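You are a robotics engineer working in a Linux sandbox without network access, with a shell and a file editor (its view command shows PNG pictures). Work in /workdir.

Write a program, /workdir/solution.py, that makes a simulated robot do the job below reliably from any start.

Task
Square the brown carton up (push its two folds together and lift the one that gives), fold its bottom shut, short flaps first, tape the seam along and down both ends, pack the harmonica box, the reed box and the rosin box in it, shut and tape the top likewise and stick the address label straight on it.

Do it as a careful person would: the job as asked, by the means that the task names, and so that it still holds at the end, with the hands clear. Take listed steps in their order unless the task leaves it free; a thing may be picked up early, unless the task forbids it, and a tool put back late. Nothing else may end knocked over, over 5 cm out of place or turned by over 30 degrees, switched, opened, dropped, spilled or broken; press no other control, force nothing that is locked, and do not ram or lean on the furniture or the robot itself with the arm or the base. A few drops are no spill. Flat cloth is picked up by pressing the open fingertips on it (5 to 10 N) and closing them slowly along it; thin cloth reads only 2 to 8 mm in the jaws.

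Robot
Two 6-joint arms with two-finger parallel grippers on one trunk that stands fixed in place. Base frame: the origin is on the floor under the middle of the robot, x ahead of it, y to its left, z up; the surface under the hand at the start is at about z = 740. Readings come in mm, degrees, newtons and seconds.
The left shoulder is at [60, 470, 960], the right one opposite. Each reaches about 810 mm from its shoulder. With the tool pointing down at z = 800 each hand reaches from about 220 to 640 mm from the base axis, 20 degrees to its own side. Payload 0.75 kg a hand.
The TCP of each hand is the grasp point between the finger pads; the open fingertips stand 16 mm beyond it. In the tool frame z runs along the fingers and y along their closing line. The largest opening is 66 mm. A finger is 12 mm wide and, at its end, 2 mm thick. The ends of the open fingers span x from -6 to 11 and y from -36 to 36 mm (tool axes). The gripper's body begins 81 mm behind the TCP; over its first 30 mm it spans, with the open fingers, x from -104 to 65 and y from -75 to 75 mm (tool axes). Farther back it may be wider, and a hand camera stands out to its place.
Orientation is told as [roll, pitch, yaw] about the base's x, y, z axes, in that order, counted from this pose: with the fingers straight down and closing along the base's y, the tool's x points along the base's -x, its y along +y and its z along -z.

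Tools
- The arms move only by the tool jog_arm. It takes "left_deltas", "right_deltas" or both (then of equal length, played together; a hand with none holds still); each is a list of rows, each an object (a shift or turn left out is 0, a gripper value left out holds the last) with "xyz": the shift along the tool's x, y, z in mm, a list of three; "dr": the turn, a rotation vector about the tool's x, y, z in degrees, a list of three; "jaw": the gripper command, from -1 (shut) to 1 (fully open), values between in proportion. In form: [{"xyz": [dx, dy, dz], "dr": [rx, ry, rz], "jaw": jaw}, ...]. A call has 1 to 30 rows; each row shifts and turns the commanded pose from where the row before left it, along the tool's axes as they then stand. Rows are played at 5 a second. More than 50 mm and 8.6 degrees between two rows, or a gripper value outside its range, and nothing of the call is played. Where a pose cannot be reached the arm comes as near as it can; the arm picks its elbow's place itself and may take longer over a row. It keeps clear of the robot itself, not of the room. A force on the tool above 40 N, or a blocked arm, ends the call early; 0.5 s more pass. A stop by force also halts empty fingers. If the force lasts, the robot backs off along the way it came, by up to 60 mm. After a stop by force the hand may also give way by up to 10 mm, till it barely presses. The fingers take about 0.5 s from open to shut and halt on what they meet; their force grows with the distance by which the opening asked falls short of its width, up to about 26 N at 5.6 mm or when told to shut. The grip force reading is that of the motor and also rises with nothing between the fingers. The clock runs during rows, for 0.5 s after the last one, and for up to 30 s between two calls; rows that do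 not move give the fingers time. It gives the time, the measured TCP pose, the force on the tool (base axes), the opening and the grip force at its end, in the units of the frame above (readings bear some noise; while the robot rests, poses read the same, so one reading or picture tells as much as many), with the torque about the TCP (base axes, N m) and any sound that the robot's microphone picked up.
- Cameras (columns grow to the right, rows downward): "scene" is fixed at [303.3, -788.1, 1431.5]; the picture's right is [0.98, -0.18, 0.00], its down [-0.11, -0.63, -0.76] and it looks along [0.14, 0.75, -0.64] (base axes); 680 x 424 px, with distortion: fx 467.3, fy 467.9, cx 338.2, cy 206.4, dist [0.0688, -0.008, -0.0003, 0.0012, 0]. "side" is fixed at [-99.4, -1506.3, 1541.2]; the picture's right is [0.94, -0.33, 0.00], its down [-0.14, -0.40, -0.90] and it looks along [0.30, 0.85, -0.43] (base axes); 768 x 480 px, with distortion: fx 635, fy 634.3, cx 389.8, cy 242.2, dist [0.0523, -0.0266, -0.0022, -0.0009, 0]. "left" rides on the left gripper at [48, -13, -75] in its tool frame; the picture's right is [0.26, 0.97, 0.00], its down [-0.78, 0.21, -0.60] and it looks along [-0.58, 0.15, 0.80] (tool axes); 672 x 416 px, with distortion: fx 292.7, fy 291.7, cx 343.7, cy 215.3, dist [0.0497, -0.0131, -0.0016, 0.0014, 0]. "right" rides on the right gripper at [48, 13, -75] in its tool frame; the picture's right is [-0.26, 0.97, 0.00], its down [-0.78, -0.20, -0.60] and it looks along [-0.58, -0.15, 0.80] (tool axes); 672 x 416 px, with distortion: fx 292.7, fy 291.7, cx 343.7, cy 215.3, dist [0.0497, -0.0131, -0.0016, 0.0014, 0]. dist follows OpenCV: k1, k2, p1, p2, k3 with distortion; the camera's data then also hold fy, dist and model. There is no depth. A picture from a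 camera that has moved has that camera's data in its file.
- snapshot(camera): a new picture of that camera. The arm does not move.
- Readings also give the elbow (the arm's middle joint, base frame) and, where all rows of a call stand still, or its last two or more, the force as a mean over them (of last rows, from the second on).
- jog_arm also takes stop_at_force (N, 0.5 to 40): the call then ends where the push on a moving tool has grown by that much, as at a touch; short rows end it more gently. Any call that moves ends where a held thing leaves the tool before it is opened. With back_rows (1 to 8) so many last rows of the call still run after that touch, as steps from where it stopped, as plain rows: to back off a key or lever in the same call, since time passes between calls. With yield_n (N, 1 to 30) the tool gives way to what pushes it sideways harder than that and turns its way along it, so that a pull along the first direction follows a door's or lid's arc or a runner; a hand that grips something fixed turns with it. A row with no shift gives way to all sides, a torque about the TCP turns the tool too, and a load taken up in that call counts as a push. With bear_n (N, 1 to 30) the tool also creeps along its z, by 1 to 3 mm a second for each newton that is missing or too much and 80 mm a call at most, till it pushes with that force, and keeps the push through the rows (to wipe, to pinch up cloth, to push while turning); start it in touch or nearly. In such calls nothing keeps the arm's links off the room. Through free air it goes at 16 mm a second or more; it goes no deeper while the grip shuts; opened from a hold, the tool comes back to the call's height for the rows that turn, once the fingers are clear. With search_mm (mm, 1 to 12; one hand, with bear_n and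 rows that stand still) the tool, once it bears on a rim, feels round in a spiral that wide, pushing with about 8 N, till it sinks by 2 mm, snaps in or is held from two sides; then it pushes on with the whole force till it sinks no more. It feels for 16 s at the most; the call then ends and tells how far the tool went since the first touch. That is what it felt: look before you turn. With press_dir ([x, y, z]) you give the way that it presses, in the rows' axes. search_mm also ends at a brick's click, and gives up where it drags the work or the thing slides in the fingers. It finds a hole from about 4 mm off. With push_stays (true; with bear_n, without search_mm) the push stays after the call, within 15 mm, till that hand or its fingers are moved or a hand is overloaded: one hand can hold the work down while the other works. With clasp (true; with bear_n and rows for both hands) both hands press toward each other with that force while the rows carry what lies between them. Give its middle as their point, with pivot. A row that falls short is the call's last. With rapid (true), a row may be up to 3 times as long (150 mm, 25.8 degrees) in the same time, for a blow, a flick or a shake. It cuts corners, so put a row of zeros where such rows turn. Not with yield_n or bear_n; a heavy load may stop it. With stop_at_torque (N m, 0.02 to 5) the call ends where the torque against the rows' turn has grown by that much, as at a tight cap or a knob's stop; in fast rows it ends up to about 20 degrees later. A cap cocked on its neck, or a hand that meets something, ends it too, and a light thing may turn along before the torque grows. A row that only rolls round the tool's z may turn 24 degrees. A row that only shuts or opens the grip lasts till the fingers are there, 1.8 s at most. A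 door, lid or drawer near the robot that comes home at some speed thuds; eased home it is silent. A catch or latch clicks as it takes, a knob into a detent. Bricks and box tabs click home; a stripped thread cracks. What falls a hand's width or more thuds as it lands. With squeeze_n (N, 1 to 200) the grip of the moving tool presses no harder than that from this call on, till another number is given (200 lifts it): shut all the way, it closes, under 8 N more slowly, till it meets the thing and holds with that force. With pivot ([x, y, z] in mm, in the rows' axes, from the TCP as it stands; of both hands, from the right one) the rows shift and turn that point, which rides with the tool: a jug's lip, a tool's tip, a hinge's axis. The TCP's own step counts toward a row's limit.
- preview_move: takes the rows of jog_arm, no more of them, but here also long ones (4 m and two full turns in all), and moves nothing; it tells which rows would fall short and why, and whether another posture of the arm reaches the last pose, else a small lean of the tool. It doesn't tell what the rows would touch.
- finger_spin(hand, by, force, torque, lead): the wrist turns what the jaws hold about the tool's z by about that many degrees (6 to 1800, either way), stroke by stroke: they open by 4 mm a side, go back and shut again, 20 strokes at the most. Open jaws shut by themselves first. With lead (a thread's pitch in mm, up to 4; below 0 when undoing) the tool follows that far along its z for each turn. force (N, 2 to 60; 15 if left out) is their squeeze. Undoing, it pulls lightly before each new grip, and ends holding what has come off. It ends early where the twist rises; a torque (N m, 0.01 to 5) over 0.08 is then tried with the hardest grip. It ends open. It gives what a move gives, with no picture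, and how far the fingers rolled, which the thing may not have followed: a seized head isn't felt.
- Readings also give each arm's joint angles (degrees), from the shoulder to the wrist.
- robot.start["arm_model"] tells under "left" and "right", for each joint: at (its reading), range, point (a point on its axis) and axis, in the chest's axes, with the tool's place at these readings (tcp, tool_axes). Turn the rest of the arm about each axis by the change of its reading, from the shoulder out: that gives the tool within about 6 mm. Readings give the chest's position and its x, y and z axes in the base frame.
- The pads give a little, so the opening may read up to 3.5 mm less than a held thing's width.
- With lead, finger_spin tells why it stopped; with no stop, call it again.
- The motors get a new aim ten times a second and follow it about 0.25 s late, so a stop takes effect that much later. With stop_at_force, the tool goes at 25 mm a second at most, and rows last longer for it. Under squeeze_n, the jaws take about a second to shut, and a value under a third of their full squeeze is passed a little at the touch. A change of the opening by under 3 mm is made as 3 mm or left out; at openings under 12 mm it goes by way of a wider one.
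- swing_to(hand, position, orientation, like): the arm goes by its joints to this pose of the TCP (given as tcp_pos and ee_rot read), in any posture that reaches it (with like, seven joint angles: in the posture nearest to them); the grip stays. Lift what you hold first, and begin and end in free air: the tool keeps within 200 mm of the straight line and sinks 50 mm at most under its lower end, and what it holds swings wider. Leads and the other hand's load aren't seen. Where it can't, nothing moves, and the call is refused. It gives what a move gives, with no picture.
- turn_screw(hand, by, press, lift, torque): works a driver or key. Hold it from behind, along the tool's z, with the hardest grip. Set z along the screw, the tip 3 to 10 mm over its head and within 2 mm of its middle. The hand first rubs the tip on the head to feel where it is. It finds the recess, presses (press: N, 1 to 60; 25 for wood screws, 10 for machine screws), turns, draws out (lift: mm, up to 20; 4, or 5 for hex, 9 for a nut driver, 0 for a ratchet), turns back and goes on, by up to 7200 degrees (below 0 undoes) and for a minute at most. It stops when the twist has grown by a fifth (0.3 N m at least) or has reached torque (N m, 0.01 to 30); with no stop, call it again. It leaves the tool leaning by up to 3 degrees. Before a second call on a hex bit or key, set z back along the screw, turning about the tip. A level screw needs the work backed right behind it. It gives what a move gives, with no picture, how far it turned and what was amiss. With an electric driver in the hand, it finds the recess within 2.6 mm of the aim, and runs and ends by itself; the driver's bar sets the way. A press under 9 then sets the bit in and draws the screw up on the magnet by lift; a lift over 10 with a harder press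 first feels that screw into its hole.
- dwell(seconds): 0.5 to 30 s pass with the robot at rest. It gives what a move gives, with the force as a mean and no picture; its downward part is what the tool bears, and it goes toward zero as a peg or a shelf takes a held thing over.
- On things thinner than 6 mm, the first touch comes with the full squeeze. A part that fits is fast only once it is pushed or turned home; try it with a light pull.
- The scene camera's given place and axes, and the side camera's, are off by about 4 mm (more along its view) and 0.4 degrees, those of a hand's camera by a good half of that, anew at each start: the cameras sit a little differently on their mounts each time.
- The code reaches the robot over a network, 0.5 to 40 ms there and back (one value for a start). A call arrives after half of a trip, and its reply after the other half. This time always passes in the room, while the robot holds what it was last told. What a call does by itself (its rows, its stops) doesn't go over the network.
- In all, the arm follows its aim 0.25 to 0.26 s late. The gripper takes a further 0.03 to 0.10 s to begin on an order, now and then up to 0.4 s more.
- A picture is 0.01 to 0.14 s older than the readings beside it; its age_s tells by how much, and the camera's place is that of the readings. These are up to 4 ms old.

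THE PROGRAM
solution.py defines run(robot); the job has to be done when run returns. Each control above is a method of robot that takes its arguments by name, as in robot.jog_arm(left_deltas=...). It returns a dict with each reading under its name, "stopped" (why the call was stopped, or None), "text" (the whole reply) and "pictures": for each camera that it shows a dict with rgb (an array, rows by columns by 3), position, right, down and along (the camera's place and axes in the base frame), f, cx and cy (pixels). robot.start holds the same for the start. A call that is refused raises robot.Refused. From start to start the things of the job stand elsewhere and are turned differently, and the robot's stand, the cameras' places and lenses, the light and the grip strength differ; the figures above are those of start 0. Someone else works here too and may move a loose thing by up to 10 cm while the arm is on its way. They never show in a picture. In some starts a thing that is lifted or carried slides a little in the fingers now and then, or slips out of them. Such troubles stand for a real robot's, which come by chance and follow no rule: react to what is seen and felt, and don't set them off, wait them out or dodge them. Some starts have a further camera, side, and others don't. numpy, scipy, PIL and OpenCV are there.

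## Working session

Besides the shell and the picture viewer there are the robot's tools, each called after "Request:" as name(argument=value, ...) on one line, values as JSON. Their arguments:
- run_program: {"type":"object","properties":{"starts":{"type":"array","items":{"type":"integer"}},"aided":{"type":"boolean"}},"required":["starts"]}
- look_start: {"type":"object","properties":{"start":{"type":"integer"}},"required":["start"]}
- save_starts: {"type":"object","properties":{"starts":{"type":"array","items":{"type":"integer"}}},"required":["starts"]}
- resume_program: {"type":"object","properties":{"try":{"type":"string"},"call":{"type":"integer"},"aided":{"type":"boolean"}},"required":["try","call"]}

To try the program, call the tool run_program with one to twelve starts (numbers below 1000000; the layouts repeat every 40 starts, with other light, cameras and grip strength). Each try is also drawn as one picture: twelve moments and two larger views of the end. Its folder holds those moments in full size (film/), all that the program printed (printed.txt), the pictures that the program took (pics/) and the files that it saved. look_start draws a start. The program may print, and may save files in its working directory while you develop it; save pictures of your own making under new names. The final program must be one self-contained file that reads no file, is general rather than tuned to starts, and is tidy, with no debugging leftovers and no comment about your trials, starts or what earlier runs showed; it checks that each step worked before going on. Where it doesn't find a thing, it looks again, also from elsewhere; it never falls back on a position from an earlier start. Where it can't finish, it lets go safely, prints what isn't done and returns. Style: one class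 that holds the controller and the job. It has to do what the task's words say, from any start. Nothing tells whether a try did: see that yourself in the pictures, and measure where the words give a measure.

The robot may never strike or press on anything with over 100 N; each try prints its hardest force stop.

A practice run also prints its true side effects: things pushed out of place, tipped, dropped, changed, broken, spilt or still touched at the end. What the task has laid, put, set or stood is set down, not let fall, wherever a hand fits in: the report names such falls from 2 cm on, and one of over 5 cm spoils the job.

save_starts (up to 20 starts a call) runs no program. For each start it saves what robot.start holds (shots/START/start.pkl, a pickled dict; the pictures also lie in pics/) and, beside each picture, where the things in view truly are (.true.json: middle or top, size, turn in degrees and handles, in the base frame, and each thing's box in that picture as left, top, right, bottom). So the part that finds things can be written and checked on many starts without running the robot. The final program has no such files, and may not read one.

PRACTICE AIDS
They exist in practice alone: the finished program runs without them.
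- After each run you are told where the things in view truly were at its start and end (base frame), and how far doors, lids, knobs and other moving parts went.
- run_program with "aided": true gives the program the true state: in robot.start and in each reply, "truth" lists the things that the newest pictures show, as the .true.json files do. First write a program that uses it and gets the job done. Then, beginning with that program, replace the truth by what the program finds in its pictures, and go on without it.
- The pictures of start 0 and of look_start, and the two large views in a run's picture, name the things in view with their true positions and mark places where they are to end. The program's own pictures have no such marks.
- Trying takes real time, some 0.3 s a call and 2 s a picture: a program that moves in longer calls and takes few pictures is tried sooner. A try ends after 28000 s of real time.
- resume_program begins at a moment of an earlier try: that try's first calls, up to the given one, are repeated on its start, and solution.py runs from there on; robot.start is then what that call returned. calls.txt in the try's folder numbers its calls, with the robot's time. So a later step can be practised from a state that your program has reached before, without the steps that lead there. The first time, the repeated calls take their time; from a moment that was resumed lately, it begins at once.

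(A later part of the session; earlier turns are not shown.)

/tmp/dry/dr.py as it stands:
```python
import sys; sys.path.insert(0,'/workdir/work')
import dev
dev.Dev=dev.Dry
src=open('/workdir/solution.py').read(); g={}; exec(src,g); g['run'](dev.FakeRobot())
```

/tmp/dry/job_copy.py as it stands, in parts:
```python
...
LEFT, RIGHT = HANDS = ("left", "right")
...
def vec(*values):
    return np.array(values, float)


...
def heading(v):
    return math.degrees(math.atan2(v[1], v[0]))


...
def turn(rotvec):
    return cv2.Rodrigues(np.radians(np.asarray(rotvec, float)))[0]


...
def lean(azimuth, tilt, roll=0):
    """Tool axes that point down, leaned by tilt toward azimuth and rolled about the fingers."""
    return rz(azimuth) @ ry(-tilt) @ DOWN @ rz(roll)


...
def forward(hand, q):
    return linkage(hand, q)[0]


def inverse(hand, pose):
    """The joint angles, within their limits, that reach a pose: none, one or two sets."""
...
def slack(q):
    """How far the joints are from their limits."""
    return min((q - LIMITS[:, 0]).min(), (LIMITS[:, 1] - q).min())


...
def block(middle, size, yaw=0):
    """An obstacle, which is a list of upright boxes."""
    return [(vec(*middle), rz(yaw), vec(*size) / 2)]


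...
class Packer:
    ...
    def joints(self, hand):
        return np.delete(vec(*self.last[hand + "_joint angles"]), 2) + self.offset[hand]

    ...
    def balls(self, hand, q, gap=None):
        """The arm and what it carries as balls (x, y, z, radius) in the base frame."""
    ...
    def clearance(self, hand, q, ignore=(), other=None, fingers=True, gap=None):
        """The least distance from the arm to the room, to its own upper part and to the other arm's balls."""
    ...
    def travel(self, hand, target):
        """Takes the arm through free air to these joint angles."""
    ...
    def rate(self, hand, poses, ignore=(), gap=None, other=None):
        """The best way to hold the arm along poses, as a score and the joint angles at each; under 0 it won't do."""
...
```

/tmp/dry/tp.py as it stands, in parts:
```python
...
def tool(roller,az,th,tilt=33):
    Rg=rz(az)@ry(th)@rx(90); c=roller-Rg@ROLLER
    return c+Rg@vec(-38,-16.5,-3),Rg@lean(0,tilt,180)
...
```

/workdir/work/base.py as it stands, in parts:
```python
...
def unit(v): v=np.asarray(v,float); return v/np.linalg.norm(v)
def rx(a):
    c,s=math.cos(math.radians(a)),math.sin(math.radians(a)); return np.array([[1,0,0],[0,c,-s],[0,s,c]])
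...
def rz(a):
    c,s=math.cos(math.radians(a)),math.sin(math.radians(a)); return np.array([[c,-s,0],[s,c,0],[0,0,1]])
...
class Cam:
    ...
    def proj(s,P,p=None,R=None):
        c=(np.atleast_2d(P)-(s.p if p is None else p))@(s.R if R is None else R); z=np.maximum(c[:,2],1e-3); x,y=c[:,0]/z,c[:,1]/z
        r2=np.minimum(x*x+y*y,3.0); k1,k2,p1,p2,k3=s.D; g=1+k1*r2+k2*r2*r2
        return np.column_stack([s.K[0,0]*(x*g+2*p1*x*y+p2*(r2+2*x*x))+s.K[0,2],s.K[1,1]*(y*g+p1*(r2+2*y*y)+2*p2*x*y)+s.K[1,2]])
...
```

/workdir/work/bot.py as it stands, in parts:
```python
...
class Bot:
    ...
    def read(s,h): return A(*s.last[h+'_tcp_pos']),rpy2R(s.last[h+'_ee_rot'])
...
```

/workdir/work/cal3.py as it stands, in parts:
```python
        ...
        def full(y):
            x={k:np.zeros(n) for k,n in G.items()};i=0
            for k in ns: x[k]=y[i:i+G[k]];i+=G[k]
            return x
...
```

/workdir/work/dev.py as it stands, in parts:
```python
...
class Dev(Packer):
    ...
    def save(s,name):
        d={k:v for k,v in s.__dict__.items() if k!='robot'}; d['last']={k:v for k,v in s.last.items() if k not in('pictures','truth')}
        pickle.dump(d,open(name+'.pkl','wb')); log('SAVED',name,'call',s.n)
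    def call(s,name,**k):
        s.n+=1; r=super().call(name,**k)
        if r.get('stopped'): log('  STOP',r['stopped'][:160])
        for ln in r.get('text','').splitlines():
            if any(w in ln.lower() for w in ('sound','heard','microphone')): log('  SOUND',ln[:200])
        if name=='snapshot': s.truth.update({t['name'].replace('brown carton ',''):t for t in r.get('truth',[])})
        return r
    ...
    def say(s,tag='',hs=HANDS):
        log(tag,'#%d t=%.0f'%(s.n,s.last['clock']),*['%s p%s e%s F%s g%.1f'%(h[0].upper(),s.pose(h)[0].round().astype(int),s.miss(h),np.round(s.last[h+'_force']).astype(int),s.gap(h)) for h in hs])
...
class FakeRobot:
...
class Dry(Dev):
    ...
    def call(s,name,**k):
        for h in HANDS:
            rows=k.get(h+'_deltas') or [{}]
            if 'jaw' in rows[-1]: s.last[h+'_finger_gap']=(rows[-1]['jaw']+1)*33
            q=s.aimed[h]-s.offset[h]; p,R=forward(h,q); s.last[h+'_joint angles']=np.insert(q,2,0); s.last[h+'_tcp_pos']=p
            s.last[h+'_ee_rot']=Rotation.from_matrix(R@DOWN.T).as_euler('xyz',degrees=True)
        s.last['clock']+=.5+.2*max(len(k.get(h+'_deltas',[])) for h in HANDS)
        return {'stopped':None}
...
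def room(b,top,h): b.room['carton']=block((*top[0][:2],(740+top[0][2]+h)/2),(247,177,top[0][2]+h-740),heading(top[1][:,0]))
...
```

View /workdir/work/c1.png

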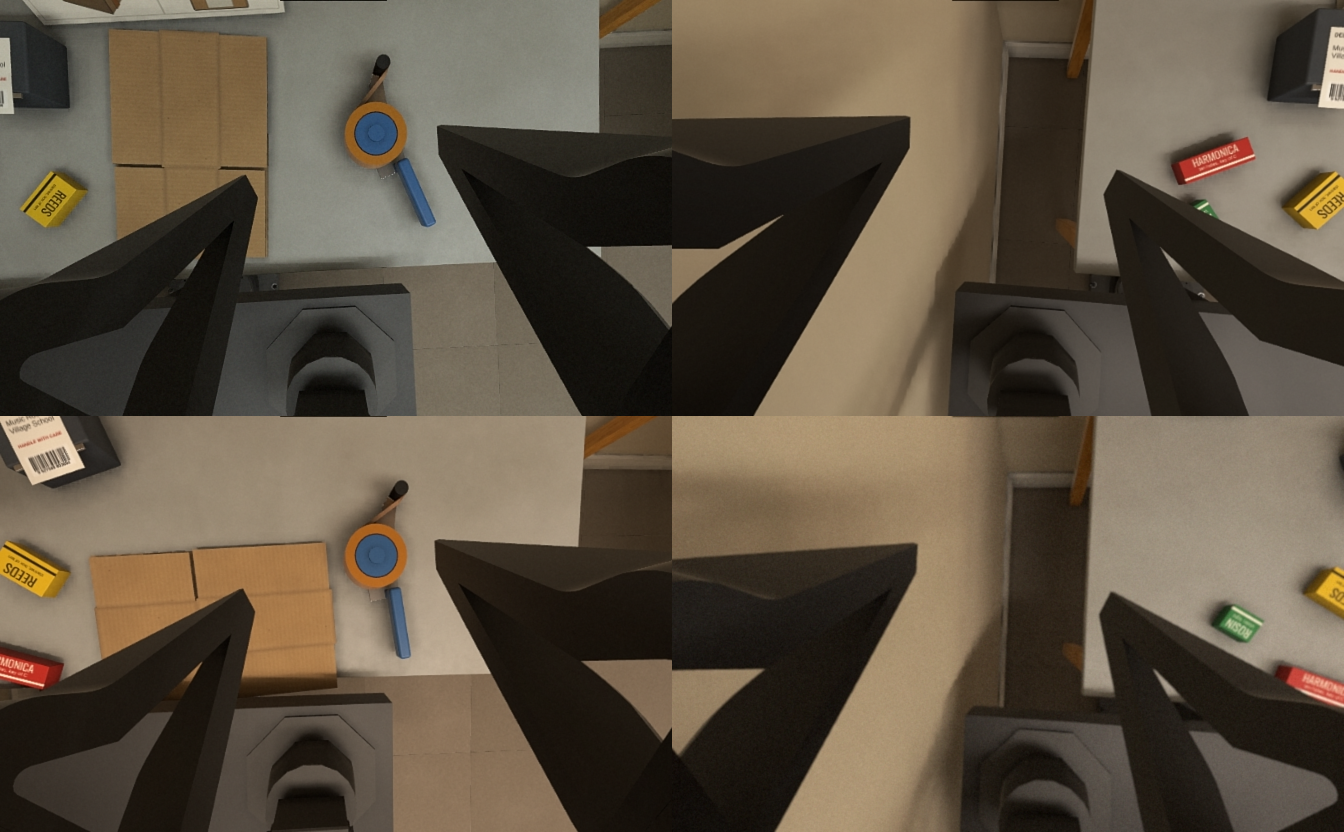

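```bash
cd /workdir; cat > work/design.py <<'E'
import sys,os; os.makedirs('/tmp/dry',exist_ok=True); os.chdir('/tmp/dry'); sys.path.insert(0,'/workdir/work')
from dev import *
from base import Cam
from PIL import Image
import glob
np.set_printoptions(precision=2)
b=Dry(FakeRobot(1)); b.quiet=True
b.room['low']=block((500,0,790),(900,1500,100)); b.room['far']=block((800,-250,880),(400,600,280))
M={}
for h in HANDS:
    a=np.stack([np.array(Image.open(f'/workdir/shots/{i}/pics/000_{h}.png').convert('RGB')).max(2) for i in range(40)])
    M[h]=cv2.dilate((np.percentile(a,80,axis=0)<70).astype(np.uint8),np.ones((13,13)))>0
cams={h:Cam(b.robot.start['pictures'][h]) for h in HANDS}
def edges(c,yaw):
    C=[vec(*c,750)+rz(yaw)@vec(x,y,0) for x,y in((-205,-135),(205,-135),(205,135),(-205,135))]
    P=[];T=[]
    for i in range(4):
        a,e=C[i],C[(i+1)%4]
        for t in np.arange(.04,1,30/np.linalg.norm(e-a)): P.append(a+t*(e-a)); T.append(unit(e-a))
    return np.array(P),np.array(T)
def campose(h,q,x):
    p,R=forward(h,q+x[:6]); m=b.mount[h]; return p+R@(m[0]+x[6:9]),R@turn(x[9:12])@m[1]
def jac(h,q,c,yaw):
    P,T=edges(c,yaw); cam=cams[h]; p,R=campose(h,q,np.zeros(12)); uv=cam.proj(P,p,R); t=cam.proj(P+T,p,R)-uv; t/=np.linalg.norm(t,axis=1)[:,None]; n=t[:,::-1]*(1,-1)
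    ok=(uv>8).all(1)&(uv<(664,408)).all(1)&(((P-p)@R)[:,2]>50); ok[ok]=~M[h][uv[ok,1].astype(int),uv[ok,0].astype(int)]
    J=np.zeros((len(P),27)); o=12*HANDS.index(h)
    for k in range(12): J[:,o+k]=((cam.proj(P,*campose(h,q,np.eye(12)[k]*.1))-uv)*n).sum(1)*10
    for k,(dc,dy) in enumerate((((1,0),0),((0,1),0),((0,0),1))): J[:,24+k]=((cam.proj(edges(vec(*c)+dc,yaw+dy)[0][:len(P)],p,R)-uv)*n).sum(1)
    return J[ok]/0.7
def viewq(h,target,az,tilt,d,roll):
    place,axes=b.mount[h]; sight=lean(az,tilt,roll); tool=sight@rz(90)@rx(-12)@axes.T
    s,path=b.rate(h,[(target-d*sight[:,2]-tool@place,tool)]); return path[0] if s>5 else None
prior=np.diag(1/vec(*([.6]*5+[1.5]+[2.5]*3+[.3]*3)*2,100,100,100)**2)
W={LEFT:[((390,-45,750),lean(-85,35,90)),((300,-60,980),lean(-50,85,0)),((335,-45,780),lean(0,0,0)),((470,70,815),lean(0,55,-90)),((300,200,750),lean(0,0,0))],
   RIGHT:[((390,-455,750),lean(65,40,0)),((460,-240,980),lean(130,42,0)),((400,-600,766),lean(10,45,180)),((250,80,911),lean(60,80,0))]}
G=[]
for h in HANDS:
    for p,R in W[h]:
        for q in inverse(h,(vec(*p),R))[:1]:
            g=np.zeros((3,27)); o=12*HANDS.index(h)
            for k in range(6): g[:,o+k]=(forward(h,q+np.eye(6)[k]*.1)[0]-forward(h,q)[0])*10
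            G.append(g)
def err(I): C=np.linalg.inv(I); return np.array([math.sqrt(np.trace(g@C@g.T)) for g in G])
Cs=[((390,-250),-90),((476,-301),-82),((340,-275),-95)]
cand=[]
for h in HANDS:
    for v in itertools.product(range(-180,180,45),(10,30,50),(300,450),(0,90,-90,180)):
        qs=[viewq(h,vec(*c,750),*v) for c,_ in Cs]
        if all(q is not None for q in qs):
            Js=[jac(h,q,*c) for q,c in zip(qs,Cs)]; cand.append((h,v,[J.T@J for J in Js],qs[0]))
print(len(cand),sum(c[0]==LEFT for c in cand))
I=[prior.copy() for _ in Cs]
for k in range(16):
    best=min(cand,key=lambda c:sum((err(i+j)**2).mean() for i,j in zip(I,c[2]))); cand=[c for c in cand if c is not best]
    I=[i+j for i,j in zip(I,best[2])]; print(best[0],best[1],best[3].round(),err(I[0]),np.sqrt(np.diag(np.linalg.inv(I[0])))[[5,17]])
E
time python3 work/design.py
```

```text
92 5
left (-45, 50, 450, 0) [ 80.  24.  72. -16.  63.  25.] [ 7.45  7.68  7.14  7.12  5.07  7.45  8.04  7.84 10.2 ] [1.12 1.5 ]
right (-90, 50, 300, 0) [ 54.  49.  47. -15. 104. 128.] [5.66 6.21 5.   5.23 3.87 4.24 4.45 4.79 5.97] [0.89 0.74]
left (-90, 50, 450, 180) [ 36.  23. 105. 101.  52.  38.] [3.75 3.78 3.66 3.67 2.9  4.04 4.   4.54 5.34] [0.38 0.59]
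right (90, 50, 450, -90) [-40.  -2. 124.  55.  78. 114.] [2.02 2.4  2.09 2.27 2.14 2.44 2.47 2.64 2.84] [0.38 0.35]
right (-45, 30, 300, 180) [ 73.  26.  96. -46.  90. -63.] [1.92 2.33 2.01 2.18 2.04 1.26 1.47 1.47 1.97] [0.38 0.32]
left (-45, 50, 450, 180) [  91.   19.  112. -109.   47.  -62.] [1.02 0.93 0.92 0.87 0.87 1.21 1.39 1.42 1.87] [0.32 0.32]
left (-45, 30, 450, 180) [ 80.  24.  73. 136. -43.  43.] [0.62 0.6  0.54 0.56 0.57 1.09 1.19 1.3  1.66] [0.31 0.31]
right (-45, 50, 300, 90) [ 82.  20. 116. 120. -69.  47.] [0.58 0.56 0.51 0.53 0.54 0.8  1.08 0.88 1.33] [0.31 0.31]
right (-90, 50, 300, 90) [  66.   55.   50.  -44.  107. -141.] [0.55 0.53 0.48 0.49 0.5  0.73 1.   0.8  1.23] [0.31 0.3 ]
left (-45, 50, 450, 90) [ 94.  31.  75. -57.  72. -26.] [0.51 0.5  0.46 0.47 0.47 0.68 0.93 0.75 1.14] [0.31 0.3 ]
right (-45, 50, 300, -90) [ 70.  47.  67. -30. 112.  22.] [0.5  0.48 0.45 0.45 0.46 0.65 0.87 0.71 1.09] [0.31 0.3 ]
right (90, 50, 300, -90) [-19.   4. 143.  77.  54.  97.] [0.49 0.48 0.44 0.45 0.45 0.62 0.85 0.68 1.05] [0.31 0.3 ]
right (0, 30, 300, 180) [ 77.  -7. 145. -72.  57. -66.] [0.48 0.47 0.43 0.44 0.44 0.61 0.84 0.66 1.04] [0.31 0.3 ]
right (45, 30, 300, 90) [  3.  -8. 134.  45.  60.   0.] [0.48 0.47 0.43 0.44 0.44 0.6  0.82 0.65 1.02] [0.31 0.3 ]
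right (-45, 50, 450, 90) [  94.   22.   90.  -50.   91. -147.] [0.48 0.46 0.43 0.43 0.43 0.59 0.81 0.64 1.01] [0.31 0.3 ]
right (45, 30, 450, 180) [-22. -56. 147.  53.  71.  88.] [0.47 0.46 0.42 0.43 0.43 0.58 0.81 0.64 1.01] [0.31 0.3 ]
real	0m3.564s
user	0m3.302s
sys	0m0.189s
```

```bash
cd /workdir; python3 - <<'E'
s=open('work/design.py').read()
s=s[:s.index("Cs=[")]
s+='''
Cs=[((390,-250),-90),((476,-301),-82),((338,-275),-95),((443,-230),-4),((435,-190),-108)]
rng=np.random.default_rng(1)
GX,GY=np.meshgrid(np.arange(190,760,25),np.arange(-720,440,25)); GP=np.column_stack([GX.ravel(),GY.ravel(),np.full(GX.size,750.)])
def seen(h,q):
    p,R=campose(h,q,np.zeros(12)); uv=cams[h].proj(GP,p,R); d=GP-p; r=np.linalg.norm(d,axis=1)
    ok=(uv>8).all(1)&(uv<(664,408)).all(1)&((d@R)[:,2]>50); ok[ok]=~M[h][uv[ok,1].astype(int),uv[ok,0].astype(int)]
    ok&=~((p[0]<200)&(GP[:,0]<260))
    return ok*(-d[:,2]/r)**2*(450/np.maximum(r,400))**2
b.room['low']=block((500,0,800),(900,1500,120)); b.room['far']=block((800,-250,880),(400,700,300))
cand=[]
rest={LEFT:inverse(LEFT,(vec(330,400,1050),lean(0,20,0)))[0],RIGHT:inverse(RIGHT,(vec(330,-480,1050),lean(0,20,0)))[0]}
for h in HANDS:
    n=0; other=b.balls(*[(o,rest[o]) for o in HANDS if o!=h][0])
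    while n<1200:
        eye=vec(rng.uniform(180,560),rng.uniform(-150,450) if h==LEFT else rng.uniform(-700,100),rng.uniform(960,1330)); tg=vec(rng.uniform(300,520),rng.uniform(-450,250) if h==LEFT else rng.uniform(-650,100),750)
        d=tg-eye; sight=lean(heading(d),math.degrees(math.acos(-unit(d)[2])),rng.uniform(-180,180)); tool=sight@rx(-12)@b.mount[h][1].T
        for q in inverse(h,(eye-tool@b.mount[h][0],tool)):
            q=q.round()
            if slack(q)>15 and q[4]>25 and 40<q[2]<150 and abs(q[3])<110 and abs(q[5])<140 and b.clearance(h,q,other=other)>20:
                Js=[jac(h,q,*c) for c in Cs]; cand.append((h,q,[J.T@J for J in Js],seen(h,q))); n+=1
I=[prior.copy() for _ in Cs]; cov=np.zeros(len(GP)); out={h:[] for h in HANDS}
def cost(c):
    e=np.mean([(err(i+j)**2).mean() for i,j in zip(I,c[2])]); return math.log(e)+12*np.exp(-(cov+c[3])*1.5).mean()
for k in range(14):
    h=HANDS[k%2]
    best=min([c for c in cand if c[0]==h],key=cost); cand=[c for c in cand if c is not best]; cov+=best[3]; out[h].append(best[1])
    I=[i+j for i,j in zip(I,best[2])]; print(best[0],best[1].round(),campose(h,best[1],np.zeros(12))[0].round(),np.mean([err(i) for i in I],0),'%.2f %.2f'%((cov<.2).mean(),np.median(cov)))
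pickle.dump(out,open('/workdir/work/views.pkl','wb'))
'''
open('work/design.py','w').write(s)
E
time python3 work/design.py
```

```text
left [  72.   18.   71.  -38.   67. -122.] [ 318.   14. 1176.] [ 7.65  7.57  7.28  7.12  5.32  7.45  8.04  7.84 10.2 ] 0.56 0.14
right [-48.  -1.  97.  53.  90. 103.] [ 403. -662. 1187.] [6.05 6.04 5.09 4.97 4.11 4.5  5.49 5.12 7.41] 0.30 0.54
left [ -6. -16. 116.  42.  56. 131.] [ 431.  433. 1154.] [3.8  3.71 3.44 3.43 2.44 4.37 5.34 5.01 7.29] 0.14 0.82
right [ 76.   7. 104. -54.  86. -85.] [ 272. -156. 1112.] [3.48 3.43 3.13 3.14 2.26 2.32 2.84 2.57 3.67] 0.07 1.00
left [-7.  8. 88. 51. 99. 29.] [ 411.  399. 1175.] [2.66 2.61 2.42 2.42 1.85 1.99 2.3  2.21 3.02] 0.04 1.29
right [ -35.  -23.  108.   -1.   77. -139.] [ 283. -679. 1176.] [1.72 1.76 1.49 1.53 1.42 1.48 1.68 1.68 2.22] 0.00 1.52
left [51. 20. 97. 98. 28. 14.] [ 317.    5. 1077.] [1.14 1.09 1.1  1.05 0.9  1.33 1.44 1.53 1.92] 0.00 1.64
right [-57. -27. 134.  56.  61.  91.] [ 300. -634. 1129.] [1.08 1.04 1.04 1.   0.87 0.95 1.04 1.1  1.39] 0.00 1.80
left [ 13.  21.  92.  84.  62. 101.] [ 547.  250. 1102.] [0.61 0.62 0.58 0.58 0.5  0.93 1.   1.07 1.34] 0.00 1.94
right [-18.  12. 130.  71.  88. -11.] [ 333. -432. 1017.] [0.58 0.59 0.55 0.56 0.49 0.66 0.75 0.75 0.96] 0.00 2.06
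left [  71.   30.   49.  -51.  104. -137.] [ 342.   37. 1199.] [0.54 0.55 0.51 0.53 0.44 0.63 0.7  0.72 0.9 ] 0.00 2.38
right [ 67.  34.  58. -24. 101. 100.] [ 268.   -5. 1031.] [0.48 0.51 0.46 0.48 0.42 0.46 0.54 0.52 0.68] 0.00 2.43
left [ 37.  46.  42.  42.  90. -33.] [ 427.  103. 1030.] [0.37 0.39 0.35 0.37 0.33 0.44 0.51 0.5  0.65] 0.00 2.46
right [ 56.  -5. 140. -74.  62. -67.] [ 320. -319. 1032.] [0.37 0.39 0.34 0.36 0.33 0.37 0.47 0.42 0.57] 0.00 2.61
real	0m34.312s
user	0m34.219s
sys	0m0.197s
```

```bash
cd /workdir; cat > solution.py <<'E'
import sys; sys.path.insert(0,'/workdir/work')
from dev import *
SURVEY = {LEFT: ((72, 18, 71, -38, 67, -122), (71, 30, 49, -51, 104, -137), (51, 20, 97, 98, 28, 14), (37, 46, 42, 42, 90, -33),
                 (13, 21, 92, 84, 62, 101), (-7, 8, 88, 51, 99, 29), (-6, -16, 116, 42, 56, 131)),
          RIGHT: ((67, 34, 58, -24, 101, 100), (76, 7, 104, -54, 86, -85), (56, -5, 140, -74, 62, -67), (-18, 12, 130, 71, 88, -11),
                  (-48, -1, 97, 53, 90, 103), (-57, -27, 134, 56, 61, 91), (-35, -23, 108, -1, 77, -139))}
REST={h:vec(-20,-30,115,0,70,0) for h in HANDS}
def run(robot):
    b=Dev(robot); D=[]
    b.room['low']=block((500,0,780),(900,1500,80)); b.room['far']=block((820,-250,880),(400,700,300))
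    def snap(c):
        r=b.call('snapshot',camera=c)
        if 'pictures' in r: D.append((c,r['pictures'][c],b.joints(c) if c in HANDS else None))
    b.travel(RIGHT,REST[RIGHT])
    for h in HANDS:
        for q in SURVEY[h]:
            b.travel(h,vec(*q)); snap(h); b.say('',(h,))
        b.travel(h,REST[h])
    for c in ('scene','side'):
        if c in robot.start['pictures']: snap(c)
    pickle.dump((D,b.truth),open('survey.pkl','wb'))
E
cd /tmp/dry; time python3 dr.py 2>&1 | tail; cat log.txt | cut -c1-100 | tail -16
```

```text
 #0 t=12 L p[ 332    1 1088] e[0. 0. 0.] F[0 0 0] g65.9
 #0 t=15 L p[ 356   73 1118] e[0. 0. 0.] F[0 0 0] g65.9
 #0 t=28 L p[ 359  -46 1017] e[0. 0. 0.] F[0 0 0] g65.9
 #0 t=34 L p[429  25 987] e[0. 0. 0.] F[0 0 0] g65.9
 #0 t=43 L p[ 526  182 1048] e[0. 0. 0.] F[0 0 0] g65.9
 #0 t=48 L p[ 431  361 1097] e[0. 0. 0.] F[0 0 0] g65.9
 #0 t=53 L p[ 429  397 1072] e[0. 0. 0.] F[0 0 0] g65.9
 #0 t=69 R p[318 -66 987] e[0. 0. 0.] F[0 1 0] g65.9
 #0 t=77 R p[ 300 -172 1029] e[0. 0. 0.] F[0 1 0] g65.9
 #0 t=81 R p[ 356 -335  951] e[0. 0. 0.] F[0 1 0] g65.9
 #0 t=92 R p[ 364 -370  959] e[0. 0. 0.] F[0 1 0] g65.9
 #0 t=98 R p[ 406 -616 1110] e[0. 0. 0.] F[0 1 0] g65.9
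 #0 t=101 R p[ 328 -616 1045] e[0. 0. 0.] F[0 1 0] g65.9
 #0 t=111 R p[ 303 -644 1096] e[0. 0. 0.] F[0 1 0] g65.9
real	0m0.926s
user	0m1.029s
sys	0m0.056s
```

```bash
cd /workdir; sed -i 's/REST={h:vec(-20,-30,115,0,70,0) for h in HANDS}/REST={h:vec(0,-30,115,0,70,0) for h in HANDS}/' solution.py; cd /tmp/dry; python3 dr.py 2>&1 | tail
```

```text
(no output)
```

Request:
run_program(starts=[40,42,46,48,50,54,59,60,61,65,76,79], aided=true)

```text
start 40: the program ran to its end; ended at 108 s after 41 calls; force stops 0; side effects: none; picture: runs/055_start40/film.png
truly, at the start (base frame, mm): brown carton middle [359.0, -225.0, 742.0], turned -4.0 degrees; harmonica box middle [417.0, 184.0, 755.0], turned -66.0 degrees; brown carton inside top [356.0, -270.0, 828.0], turned -4.0 degrees; reed box middle [359.0, 9.0, 753.0], turned 139.0 degrees; rosin box middle [317.0, 203.0, 754.0], turned 127.0 degrees; address label middle [549.0, 38.0, 815.0], turned -92.0 degrees; brown carton back bottom flap middle [523.0, -329.0, 752.0], turned to 0.0 degrees (shut 90.0, open 0.0); brown carton front bottom flap middle [353.0, -319.0, 742.0], turned to 0.0 degrees (shut 90.0, open 0.0); brown carton back wall middle [529.0, -235.0, 752.0], turned to 178.0 degrees (shut 90.0, open 0.0); brown carton left bottom flap middle [319.0, -313.0, 749.0], turned to 0.0 degrees (shut 90.0, open 0.0); brown carton left wall middle [324.0, -223.0, 749.0], turned to 2.0 degrees (shut 90.0, open 0.0); brown carton right bottom flap middle [558.0, -327.0, 745.0], turned to -0.0 degrees (shut 90.0, open 0.0); brown carton back top flap middle [534.0, -142.0, 752.0], turned to 0.0 degrees (shut 90.0, open 0.0); brown carton front top flap middle [365.0, -131.0,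 742.0], turned to 0.0 degrees (shut 90.0, open 0.0); brown carton left top flap middle [330.0, -133.0, 749.0], turned to 0.0 degrees (shut 90.0, open 0.0); label feeder middle [575.0, 37.0, 777.0], turned -92.0 degrees
truly, at the end (base frame, mm): brown carton middle [359.0, -225.0, 742.0], turned -4.0 degrees; harmonica box middle [417.0, 184.0, 755.0], turned -66.0 degrees; brown carton inside top [356.0, -270.0, 828.0], turned -4.0 degrees; reed box middle [359.0, 9.0, 753.0], turned 139.0 degrees; rosin box middle [317.0, 203.0, 754.0], turned 127.0 degrees; address label middle [549.0, 38.0, 815.0], turned -92.0 degrees; blue tape gun middle [417.0, -587.0, 769.0], turned 22.0 degrees; brown carton left bottom flap middle [319.0, -313.0, 749.0], turned to 0.0 degrees (shut 90.0, open 0.0); brown carton front bottom flap middle [353.0, -319.0, 742.0], turned to 0.0 degrees (shut 90.0, open 0.0); brown carton back bottom flap middle [523.0, -329.0, 752.0], turned to 0.0 degrees (shut 90.0, open 0.0); brown carton left wall middle [324.0, -223.0, 749.0], turned to 2.0 degrees (shut 90.0, open 0.0); brown carton right bottom flap middle [558.0, -327.0, 745.0], turned to -0.0 degrees (shut 90.0, open 0.0)
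truly, parts that move: brown carton back bottom flap turns from 90 (shut) to 0 (open) degrees: 0 at the start, 0 to 0 on the way, 0 at the end; brown carton front bottom flap turns from 90 (shut) to 0 (open) degrees: 0 at the start, 0 to 0 on the way, 0 at the end; brown carton back wall turns from 90 (shut) to 0 (open) degrees: 178 at the start, 178 to 178 on the way, 178 at the end; brown carton left bottom flap turns from 90 (shut) to 0 (open) degrees: 0 at the start, 0 to 0 on the way, 0 at the end; brown carton left wall turns from 90 (shut) to 0 (open) degrees: 2 at the start, 2 to 2 on the way, 2 at the end; brown carton right bottom flap turns from 90 (shut) to 0 (open) degrees: -0 at the start, -0 to -0 on the way, -0 at the end; brown carton back top flap turns from 90 (shut) to 0 (open) degrees: 0 at the start, 0 to 0 on the way, 0 at the end; brown carton front top flap turns from 90 (shut) to 0 (open) degrees: 0 at the start, 0 to 0 on the way, 0 at the end

start 42: the program ran to its end; ended at 108 s after 41 calls; force stops 0; side effects: none; picture: runs/055_start42/film.png
truly, at the start (base frame, mm): harmonica box middle [266.0, 123.0, 755.0], turned 100.0 degrees; brown carton inside top [289.0, -145.0, 828.0], turned -63.0 degrees; reed box middle [372.0, 89.0, 753.0], turned -172.0 degrees; rosin box middle [415.0, 247.0, 754.0], turned 38.0 degrees; address label middle [583.0, 7.0, 815.0], turned -87.0 degrees; brown carton back wall middle [406.0, -276.0, 752.0], turned to 178.0 degrees (shut 90.0, open 0.0); brown carton back top flap middle [489.0, -234.0, 752.0], turned to 0.0 degrees (shut 90.0, open 0.0); brown carton right wall middle [421.0, -308.0, 745.0], turned to 2.0 degrees (shut 90.0, open 0.0); brown carton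 back bottom flap middle [322.0, -319.0, 752.0], turned to 0.0 degrees (shut 90.0, open 0.0); brown carton right top flap middle [502.0, -267.0, 745.0], turned to -0.0 degrees (shut 90.0, open 0.0); brown carton right bottom flap middle [341.0, -348.0, 745.0], turned to -0.0 degrees (shut 90.0, open 0.0); brown carton front top flap middle [413.0, -82.0, 742.0], turned to 0.0 degrees (shut 90.0, open 0.0); brown carton left wall middle [313.0, -93.0, 749.0], turned to 2.0 degrees (shut 90.0, open 0.0); brown carton left top flap middle [394.0, -53.0, 749.0], turned to 0.0 degrees (shut 90.0, open 0.0); brown carton front bottom flap middle [245.0, -167.0, 742.0], turned to 0.0 degrees (shut 90.0, open 0.0); brown carton left bottom flap middle [233.0, -134.0, 749.0], turned to 0.0 degrees (shut 90.0, open 0.0)
truly, at the end (base frame, mm): harmonica box middle [266.0, 123.0, 755.0], turned 100.0 degrees; brown carton inside top [289.0, -145.0, 828.0], turned -63.0 degrees; reed box middle [372.0, 89.0, 753.0], turned -172.0 degrees; rosin box middle [415.0, 247.0, 754.0], turned 38.0 degrees; address label middle [583.0, 7.0, 815.0], turned -87.0 degrees; brown carton right bottom flap middle [341.0, -348.0, 745.0], turned to -0.0 degrees (shut 90.0, open 0.0); brown carton back bottom flap middle [322.0, -319.0, 752.0], turned to 0.0 degrees (shut 90.0, open 0.0); blue tape gun middle [510.0, -538.0, 769.0], turned 21.0 degrees; brown carton right wall middle [421.0, -308.0, 745.0], turned to 2.0 degrees (shut 90.0, open 0.0); brown carton back wall middle [406.0, -276.0, 752.0], turned to 178.0 degrees (shut 90.0, open 0.0); brown carton right top flap middle [502.0, -267.0, 745.0], turned to -0.0 degrees (shut 90.0, open 0.0); brown carton back top flap middle [489.0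, -234.0, 752.0], turned to 0.0 degrees (shut 90.0, open 0.0)
truly, parts that move: brown carton back wall turns from 90 (shut) to 0 (open) degrees: 178 at the start, 178 to 178 on the way, 178 at the end; brown carton back top flap turns from 90 (shut) to 0 (open) degrees: 0 at the start, 0 to 0 on the way, 0 at the end; brown carton right wall turns from 90 (shut) to 0 (open) degrees: 2 at the start, 2 to 2 on the way, 2 at the end; brown carton back bottom flap turns from 90 (shut) to 0 (open) degrees: 0 at the start, 0 to 0 on the way, 0 at the end; brown carton right top flap turns from 90 (shut) to 0 (open) degrees: -0 at the start, -0 to -0 on the way, -0 at the end; brown carton right bottom flap turns from 90 (shut) to 0 (open) degrees: -0 at the start, -0 to -0 on the way, -0 at the end; brown carton front top flap turns from 90 (shut) to 0 (open) degrees: 0 at the start, 0 to 0 on the way, 0 at the end; brown carton left wall turns from 90 (shut) to 0 (open) degrees: 2 at the start, 2 to 2 on the way, 2 at the end

start 46: the program ran to its end; ended at 109 s after 41 calls; force stops 0; side effects: none; picture: runs/055_start46/film.png
truly, at the start (base frame, mm): brown carton middle [393.0, -133.0, 742.0], turned -95.0 degrees; harmonica box middle [253.0, 93.0, 755.0], turned -53.0 degrees; brown carton inside top [349.0, -130.0, 828.0], turned -95.0 degrees; reed box middle [359.0, 289.0, 753.0], turned 78.0 degrees; rosin box middle [255.0, 250.0, 754.0], turned -50.0 degrees; address label middle [470.0, 120.0, 815.0], turned -90.0 degrees; brown carton left bottom flap middle [306.0, -91.0, 749.0], turned to 0.0 degrees (shut 90.0, open 0.0); brown carton front bottom flap middle [299.0, -126.0, 742.0], turned to 0.0 degrees (shut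 90.0, open 0.0); brown carton left wall middle [396.0, -98.0, 749.0], turned to 2.0 degrees (shut 90.0, open 0.0); brown carton back bottom flap middle [286.0, -295.0, 752.0], turned to 0.0 degrees (shut 90.0, open 0.0); brown carton back wall middle [379.0, -303.0, 752.0], turned to 178.0 degrees (shut 90.0, open 0.0); brown carton left top flap middle [486.0, -106.0, 749.0], turned to 0.0 degrees (shut 90.0, open 0.0); brown carton front top flap middle [487.0, -141.0, 742.0], turned to 0.0 degrees (shut 90.0, open 0.0); brown carton right bottom flap middle [287.0, -330.0, 745.0], turned to -0.0 degrees (shut 90.0, open 0.0); brown carton right wall middle [376.0, -338.0, 745.0], turned to 2.0 degrees (shut 90.0, open 0.0); brown carton back top flap middle [473.0, -310.0, 752.0], turned to 0.0 degrees (shut 90.0, open 0.0)
truly, at the end (base frame, mm): brown carton middle [393.0, -133.0, 742.0], turned -95.0 degrees; harmonica box middle [253.0, 93.0, 755.0], turned -53.0 degrees; brown carton inside top [349.0, -130.0, 828.0], turned -95.0 degrees; reed box middle [359.0, 289.0, 753.0], turned 78.0 degrees; rosin box middle [255.0, 250.0, 754.0], turned -50.0 degrees; address label middle [470.0, 120.0, 815.0], turned -90.0 degrees; blue tape gun middle [364.0, -536.0, 769.0], turned 10.0 degrees; brown carton right wall middle [376.0, -338.0, 745.0], turned to 2.0 degrees (shut 90.0, open 0.0); brown carton right bottom flap middle [287.0, -330.0, 745.0], turned to -0.0 degrees (shut 90.0, open 0.0); brown carton back wall middle [379.0, -303.0, 752.0], turned to 178.0 degrees (shut 90.0, open 0.0); brown carton back bottom flap middle [286.0, -295.0, 752.0], turned to 0.0 degrees (shut 90.0, open 0.0); brown carton right top flap middle [466.0, -345.0, 745.0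], turned to -0.0 degrees (shut 90.0, open 0.0); brown carton back top flap middle [473.0, -310.0, 752.0], turned to 0.0 degrees (shut 90.0, open 0.0)
truly, parts that move: brown carton left bottom flap turns from 90 (shut) to 0 (open) degrees: 0 at the start, 0 to 0 on the way, 0 at the end; brown carton front bottom flap turns from 90 (shut) to 0 (open) degrees: 0 at the start, 0 to 0 on the way, 0 at the end; brown carton left wall turns from 90 (shut) to 0 (open) degrees: 2 at the start, 2 to 2 on the way, 2 at the end; brown carton back bottom flap turns from 90 (shut) to 0 (open) degrees: 0 at the start, 0 to 0 on the way, 0 at the end; brown carton back wall turns from 90 (shut) to 0 (open) degrees: 178 at the start, 178 to 178 on the way, 178 at the end; brown carton left top flap turns from 90 (shut) to 0 (open) degrees: 0 at the start, 0 to 0 on the way, 0 at the end; brown carton front top flap turns from 90 (shut) to 0 (open) degrees: 0 at the start, 0 to 0 on the way, 0 at the end; brown carton right bottom flap turns from 90 (shut) to 0 (open) degrees: -0 at the start, -0 to -0 on the way, -0 at the end

start 48: the program ran to its end; ended at 109 s after 41 calls; force stops 0; side effects: none; picture: runs/055_start48/film.png
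truly, at the start (base frame, mm): harmonica box middle [382.0, 89.0, 755.0], turned -93.0 degrees; brown carton inside top [486.0, -170.0, 828.0], turned -104.0 degrees; reed box middle [339.0, -137.0, 753.0], turned 75.0 degrees; rosin box middle [575.0, 171.0, 754.0], turned 115.0 degrees; address label middle [572.0, 48.0, 815.0], turned -106.0 degrees; brown carton back bottom flap middle [398.0, -323.0, 752.0], turned to 0.0 degrees (shut 90.0, open 0.0); brown carton back wall middle [489.0, -346.0, 752.0], turned to 178.0 degrees (shut 90.0, open 0.0); brown carton right bottom flap middle [393.0, -359.0, 745.0], turned to -0.0 degrees (shut 90.0, open 0.0); brown carton front bottom flap middle [438.0, -158.0, 742.0], turned to 0.0 degrees (shut 90.0, open 0.0); brown carton right wall middle [480.0, -380.0, 745.0], turned to 2.0 degrees (shut 90.0, open 0.0); brown carton left bottom flap middle [450.0, -125.0, 749.0], turned to 0.0 degrees (shut 90.0, open 0.0); brown carton left wall middle [537.0, -147.0, 749.0], turned to 2.0 degrees (shut 90.0, open 0.0); brown carton back top flap middle [580.0, -368.0, 752.0], turned to 0.0 degrees (shut 90.0, open 0.0); brown carton right top flap middle [568.0, -401.0, 745.0], turned to -0.0 degrees (shut 90.0, open 0.0); brown carton front top flap middle [620.0, -203.0, 742.0], turned to 0.0 degrees (shut 90.0, open 0.0); brown carton left top flap middle [625.0, -168.0, 749.0], turned to 0.0 degrees (shut 90.0, open 0.0)
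truly, at the end (base frame, mm): brown carton middle [529.0, -181.0, 742.0], turned -104.0 degrees; harmonica box middle [382.0, 89.0, 755.0], turned -93.0 degrees; brown carton inside top [486.0, -170.0, 828.0], turned -104.0 degrees; reed box middle [339.0, -137.0, 753.0], turned 75.0 degrees; rosin box middle [575.0, 171.0, 754.0], turned 115.0 degrees; address label middle [572.0, 48.0, 815.0], turned -106.0 degrees; brown carton right bottom flap middle [393.0, -359.0, 745.0], turned to -0.0 degrees (shut 90.0, open 0.0); brown carton back bottom flap middle [398.0, -323.0, 752.0], turned to 0.0 degrees (shut 90.0, open 0.0); brown carton right wall middle [480.0, -380.0, 745.0], turned to 2.0 degrees (shut 90.0, open 0.0); brown carton back wall middle [489.0, -346.0, 752.0], turned to 178.0 degrees (shut 90.0, open 0.0); brown carton right top flap middle [568.0, -401.0, 745.0], turned to -0.0 degrees (shut 90.0, open 0.0); brown carton back top flap middle [580.0, -368.0, 752.0], turned to 0.0 degrees (shut 90.0, open 0.0)
truly, parts that move: brown carton back bottom flap turns from 90 (shut) to 0 (open) degrees: 0 at the start, 0 to 0 on the way, 0 at the end; brown carton back wall turns from 90 (shut) to 0 (open) degrees: 178 at the start, 178 to 178 on the way, 178 at the end; brown carton right bottom flap turns from 90 (shut) to 0 (open) degrees: -0 at the start, -0 to -0 on the way, -0 at the end; brown carton front bottom flap turns from 90 (shut) to 0 (open) degrees: 0 at the start, 0 to 0 on the way, 0 at the end; brown carton right wall turns from 90 (shut) to 0 (open) degrees: 2 at the start, 2 to 2 on the way, 2 at the end; brown carton left bottom flap turns from 90 (shut) to 0 (open) degrees: 0 at the start, 0 to 0 on the way, 0 at the end;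 brown carton left wall turns from 90 (shut) to 0 (open) degrees: 2 at the start, 2 to 2 on the way, 2 at the end; brown carton back top flap turns from 90 (shut) to 0 (open) degrees: 0 at the start, 0 to 0 on the way, 0 at the end

start 50: the program ran to its end; ended at 108 s after 41 calls; force stops 0; side effects: none; picture: runs/055_start50/film.png
truly, at the start (base frame, mm): brown carton middle [428.0, -179.0, 742.0], turned -91.0 degrees; harmonica box middle [245.0, -42.0, 755.0], turned 81.0 degrees; brown carton inside top [384.0, -178.0, 828.0], turned -91.0 degrees; reed box middle [528.0, 204.0, 753.0], turned -65.0 degrees; rosin box middle [372.0, 95.0, 754.0], turned 122.0 degrees; address label middle [461.0, 35.0, 815.0], turned -90.0 degrees; brown carton left bottom flap middle [339.0, -141.0, 749.0], turned to 0.0 degrees (shut 90.0, open 0.0); brown carton front bottom flap middle [335.0, -177.0, 742.0], turned to 0.0 degrees (shut 90.0, open 0.0); brown carton left wall middle [429.0, -144.0, 749.0], turned to 2.0 degrees (shut 90.0, open 0.0); brown carton back bottom flap middle [330.0, -346.0, 752.0], turned to 0.0 degrees (shut 90.0, open 0.0); label feeder middle [487.0, 35.0, 777.0], turned -90.0 degrees; brown carton back wall middle [424.0, -349.0, 752.0], turned to 178.0 degrees (shut 90.0, open 0.0); brown carton right bottom flap middle [333.0, -382.0, 745.0], turned to -0.0 degrees (shut 90.0, open 0.0); brown carton left top flap middle [519.0, -146.0, 749.0], turned to 0.0 degrees (shut 90.0, open 0.0); brown carton front top flap middle [522.0, -181.0, 742.0], turned to 0.0 degrees (shut 90.0, open 0.0); brown carton right wall middle [423.0, -384.0, 745.0], turned to 2.0 degrees (shut 90.0, open 0.0)
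truly, at the end (base frame, mm): harmonica box middle [245.0, -42.0, 755.0], turned 81.0 degrees; brown carton inside top [384.0, -178.0, 828.0], turned -91.0 degrees; reed box middle [528.0, 204.0, 753.0], turned -65.0 degrees; rosin box middle [372.0, 95.0, 754.0], turned 122.0 degrees; address label middle [461.0, 35.0, 815.0], turned -90.0 degrees; blue tape gun middle [395.0, -540.0, 769.0], turned 10.0 degrees; brown carton right bottom flap middle [333.0, -382.0, 745.0], turned to -0.0 degrees (shut 90.0, open 0.0); brown carton back bottom flap middle [330.0, -346.0, 752.0], turned to 0.0 degrees (shut 90.0, open 0.0); brown carton right wall middle [423.0, -384.0, 745.0], turned to 2.0 degrees (shut 90.0, open 0.0); brown carton back wall middle [424.0, -349.0, 752.0], turned to 178.0 degrees (shut 90.0, open 0.0); brown carton right top flap middle [513.0, -386.0, 745.0], turned to -0.0 degrees (shut 90.0, open 0.0); brown carton back top flap middle [518.0, -351.0, 752.0], turned to 0.0 degrees (shut 90.0, open 0.0)
truly, parts that move: brown carton left bottom flap turns from 90 (shut) to 0 (open) degrees: 0 at the start, 0 to 0 on the way, 0 at the end; brown carton front bottom flap turns from 90 (shut) to 0 (open) degrees: 0 at the start, 0 to 0 on the way, 0 at the end; brown carton left wall turns from 90 (shut) to 0 (open) degrees: 2 at the start, 2 to 2 on the way, 2 at the end; brown carton back bottom flap turns from 90 (shut) to 0 (open) degrees: 0 at the start, 0 to 0 on the way, 0 at the end; brown carton back wall turns from 90 (shut) to 0 (open) degrees: 178 at the start, 178 to 178 on the way, 178 at the end; brown carton right bottom flap turns from 90 (shut) to 0 (open) degrees: -0 at the start, -0 to -0 on the way, -0 at the end; brown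 carton left top flap turns from 90 (shut) to 0 (open) degrees: 0 at the start, 0 to 0 on the way, 0 at the end; brown carton front top flap turns from 90 (shut) to 0 (open) degrees: 0 at the start, 0 to 0 on the way, 0 at the end

start 54: the program ran to its end; ended at 106 s after 41 calls; force stops 0; side effects: none; picture: runs/055_start54/film.png
truly, at the start (base frame, mm): brown carton middle [300.0, -222.0, 742.0], turned -86.0 degrees; harmonica box middle [241.0, 19.0, 755.0], turned -108.0 degrees; brown carton inside top [256.0, -225.0, 828.0], turned -86.0 degrees; reed box middle [401.0, -13.0, 753.0], turned 57.0 degrees; rosin box middle [348.0, 146.0, 754.0], turned 59.0 degrees; address label middle [581.0, -91.0, 815.0], turned -68.0 degrees; brown carton back top flap middle [406.0, -385.0, 752.0], turned to 0.0 degrees (shut 90.0, open 0.0); brown carton right top flap middle [404.0, -420.0, 745.0], turned to -0.0 degrees (shut 90.0, open 0.0); brown carton back wall middle [312.0, -391.0, 752.0], turned to 178.0 degrees (shut 90.0, open 0.0); brown carton right wall middle [314.0, -427.0, 745.0], turned to 2.0 degrees (shut 90.0, open 0.0); blue tape gun middle [391.0, -601.0, 769.0], turned 9.0 degrees; brown carton back bottom flap middle [218.0, -398.0, 752.0], turned to 0.0 degrees (shut 90.0, open 0.0); brown carton right bottom flap middle [225.0, -433.0, 745.0], turned to -0.0 degrees (shut 90.0, open 0.0); brown carton front top flap middle [394.0, -215.0, 742.0], turned to 0.0 degrees (shut 90.0, open 0.0); brown carton left wall middle [298.0, -187.0, 749.0], turned to 2.0 degrees (shut 90.0, open 0.0); brown carton left top flap middle [387.0, -181.0, 749.0], turned to 0.0 degrees (shut 90.0, open 0.0)
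truly, at the end (base frame, mm): brown carton middle [300.0, -222.0, 742.0], turned -86.0 degrees; harmonica box middle [241.0, 19.0, 755.0], turned -108.0 degrees; brown carton inside top [256.0, -225.0, 828.0], turned -86.0 degrees; reed box middle [401.0, -13.0, 753.0], turned 57.0 degrees; rosin box middle [348.0, 146.0, 754.0], turned 59.0 degrees; address label middle [581.0, -91.0, 815.0], turned -68.0 degrees; brown carton back wall middle [312.0, -391.0, 752.0], turned to 178.0 degrees (shut 90.0, open 0.0); brown carton right wall middle [314.0, -427.0, 745.0], turned to 2.0 degrees (shut 90.0, open 0.0); blue tape gun middle [391.0, -601.0, 769.0], turned 9.0 degrees; brown carton right top flap middle [404.0, -420.0, 745.0], turned to -0.0 degrees (shut 90.0, open 0.0); brown carton back top flap middle [406.0, -385.0, 752.0], turned to 0.0 degrees (shut 90.0, open 0.0); brown carton right bottom flap middle [225.0, -433.0, 745.0], turned to -0.0 degrees (shut 90.0, open 0.0); brown carton back bottom flap middle [218.0, -398.0, 752.0], turned to 0.0 degrees (shut 90.0, open 0.0); brown carton front top flap middle [394.0, -215.0, 742.0], turned to 0.0 degrees (shut 90.0, open 0.0); brown carton front bottom flap middle [206.0, -229.0, 742.0], turned to 0.0 degrees (shut 90.0, open 0.0); brown carton left wall middle [298.0, -187.0, 749.0], turned to 2.0 degrees (shut 90.0, open 0.0)
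truly, parts that move: brown carton back top flap turns from 90 (shut) to 0 (open) degrees: 0 at the start, 0 to 0 on the way, 0 at the end; brown carton right top flap turns from 90 (shut) to 0 (open) degrees: -0 at the start, -0 to -0 on the way, -0 at the end; brown carton back wall turns from 90 (shut) to 0 (open) degrees: 178 at the start, 178 to 178 on the way, 178 at the end; brown carton right wall turns from 90 (shut) to 0 (open) degrees: 2 at the start, 2 to 2 on the way, 2 at the end; brown carton back bottom flap turns from 90 (shut) to 0 (open) degrees: 0 at the start, 0 to 0 on the way, 0 at the end; brown carton right bottom flap turns from 90 (shut) to 0 (open) degrees: -0 at the start, -0 to -0 on the way, -0 at the end; brown carton front top flap turns from 90 (shut) to 0 (open) degrees: 0 at the start, 0 to 0 on the way, 0 at the end; brown carton left wall turns from 90 (shut) to 0 (open) degrees: 2 at the start, 2 to 2 on the way, 2 at the end

start 59: the program ran to its end; ended at 109 s after 41 calls; force stops 0; side effects: none; picture: runs/055_start59/film.png
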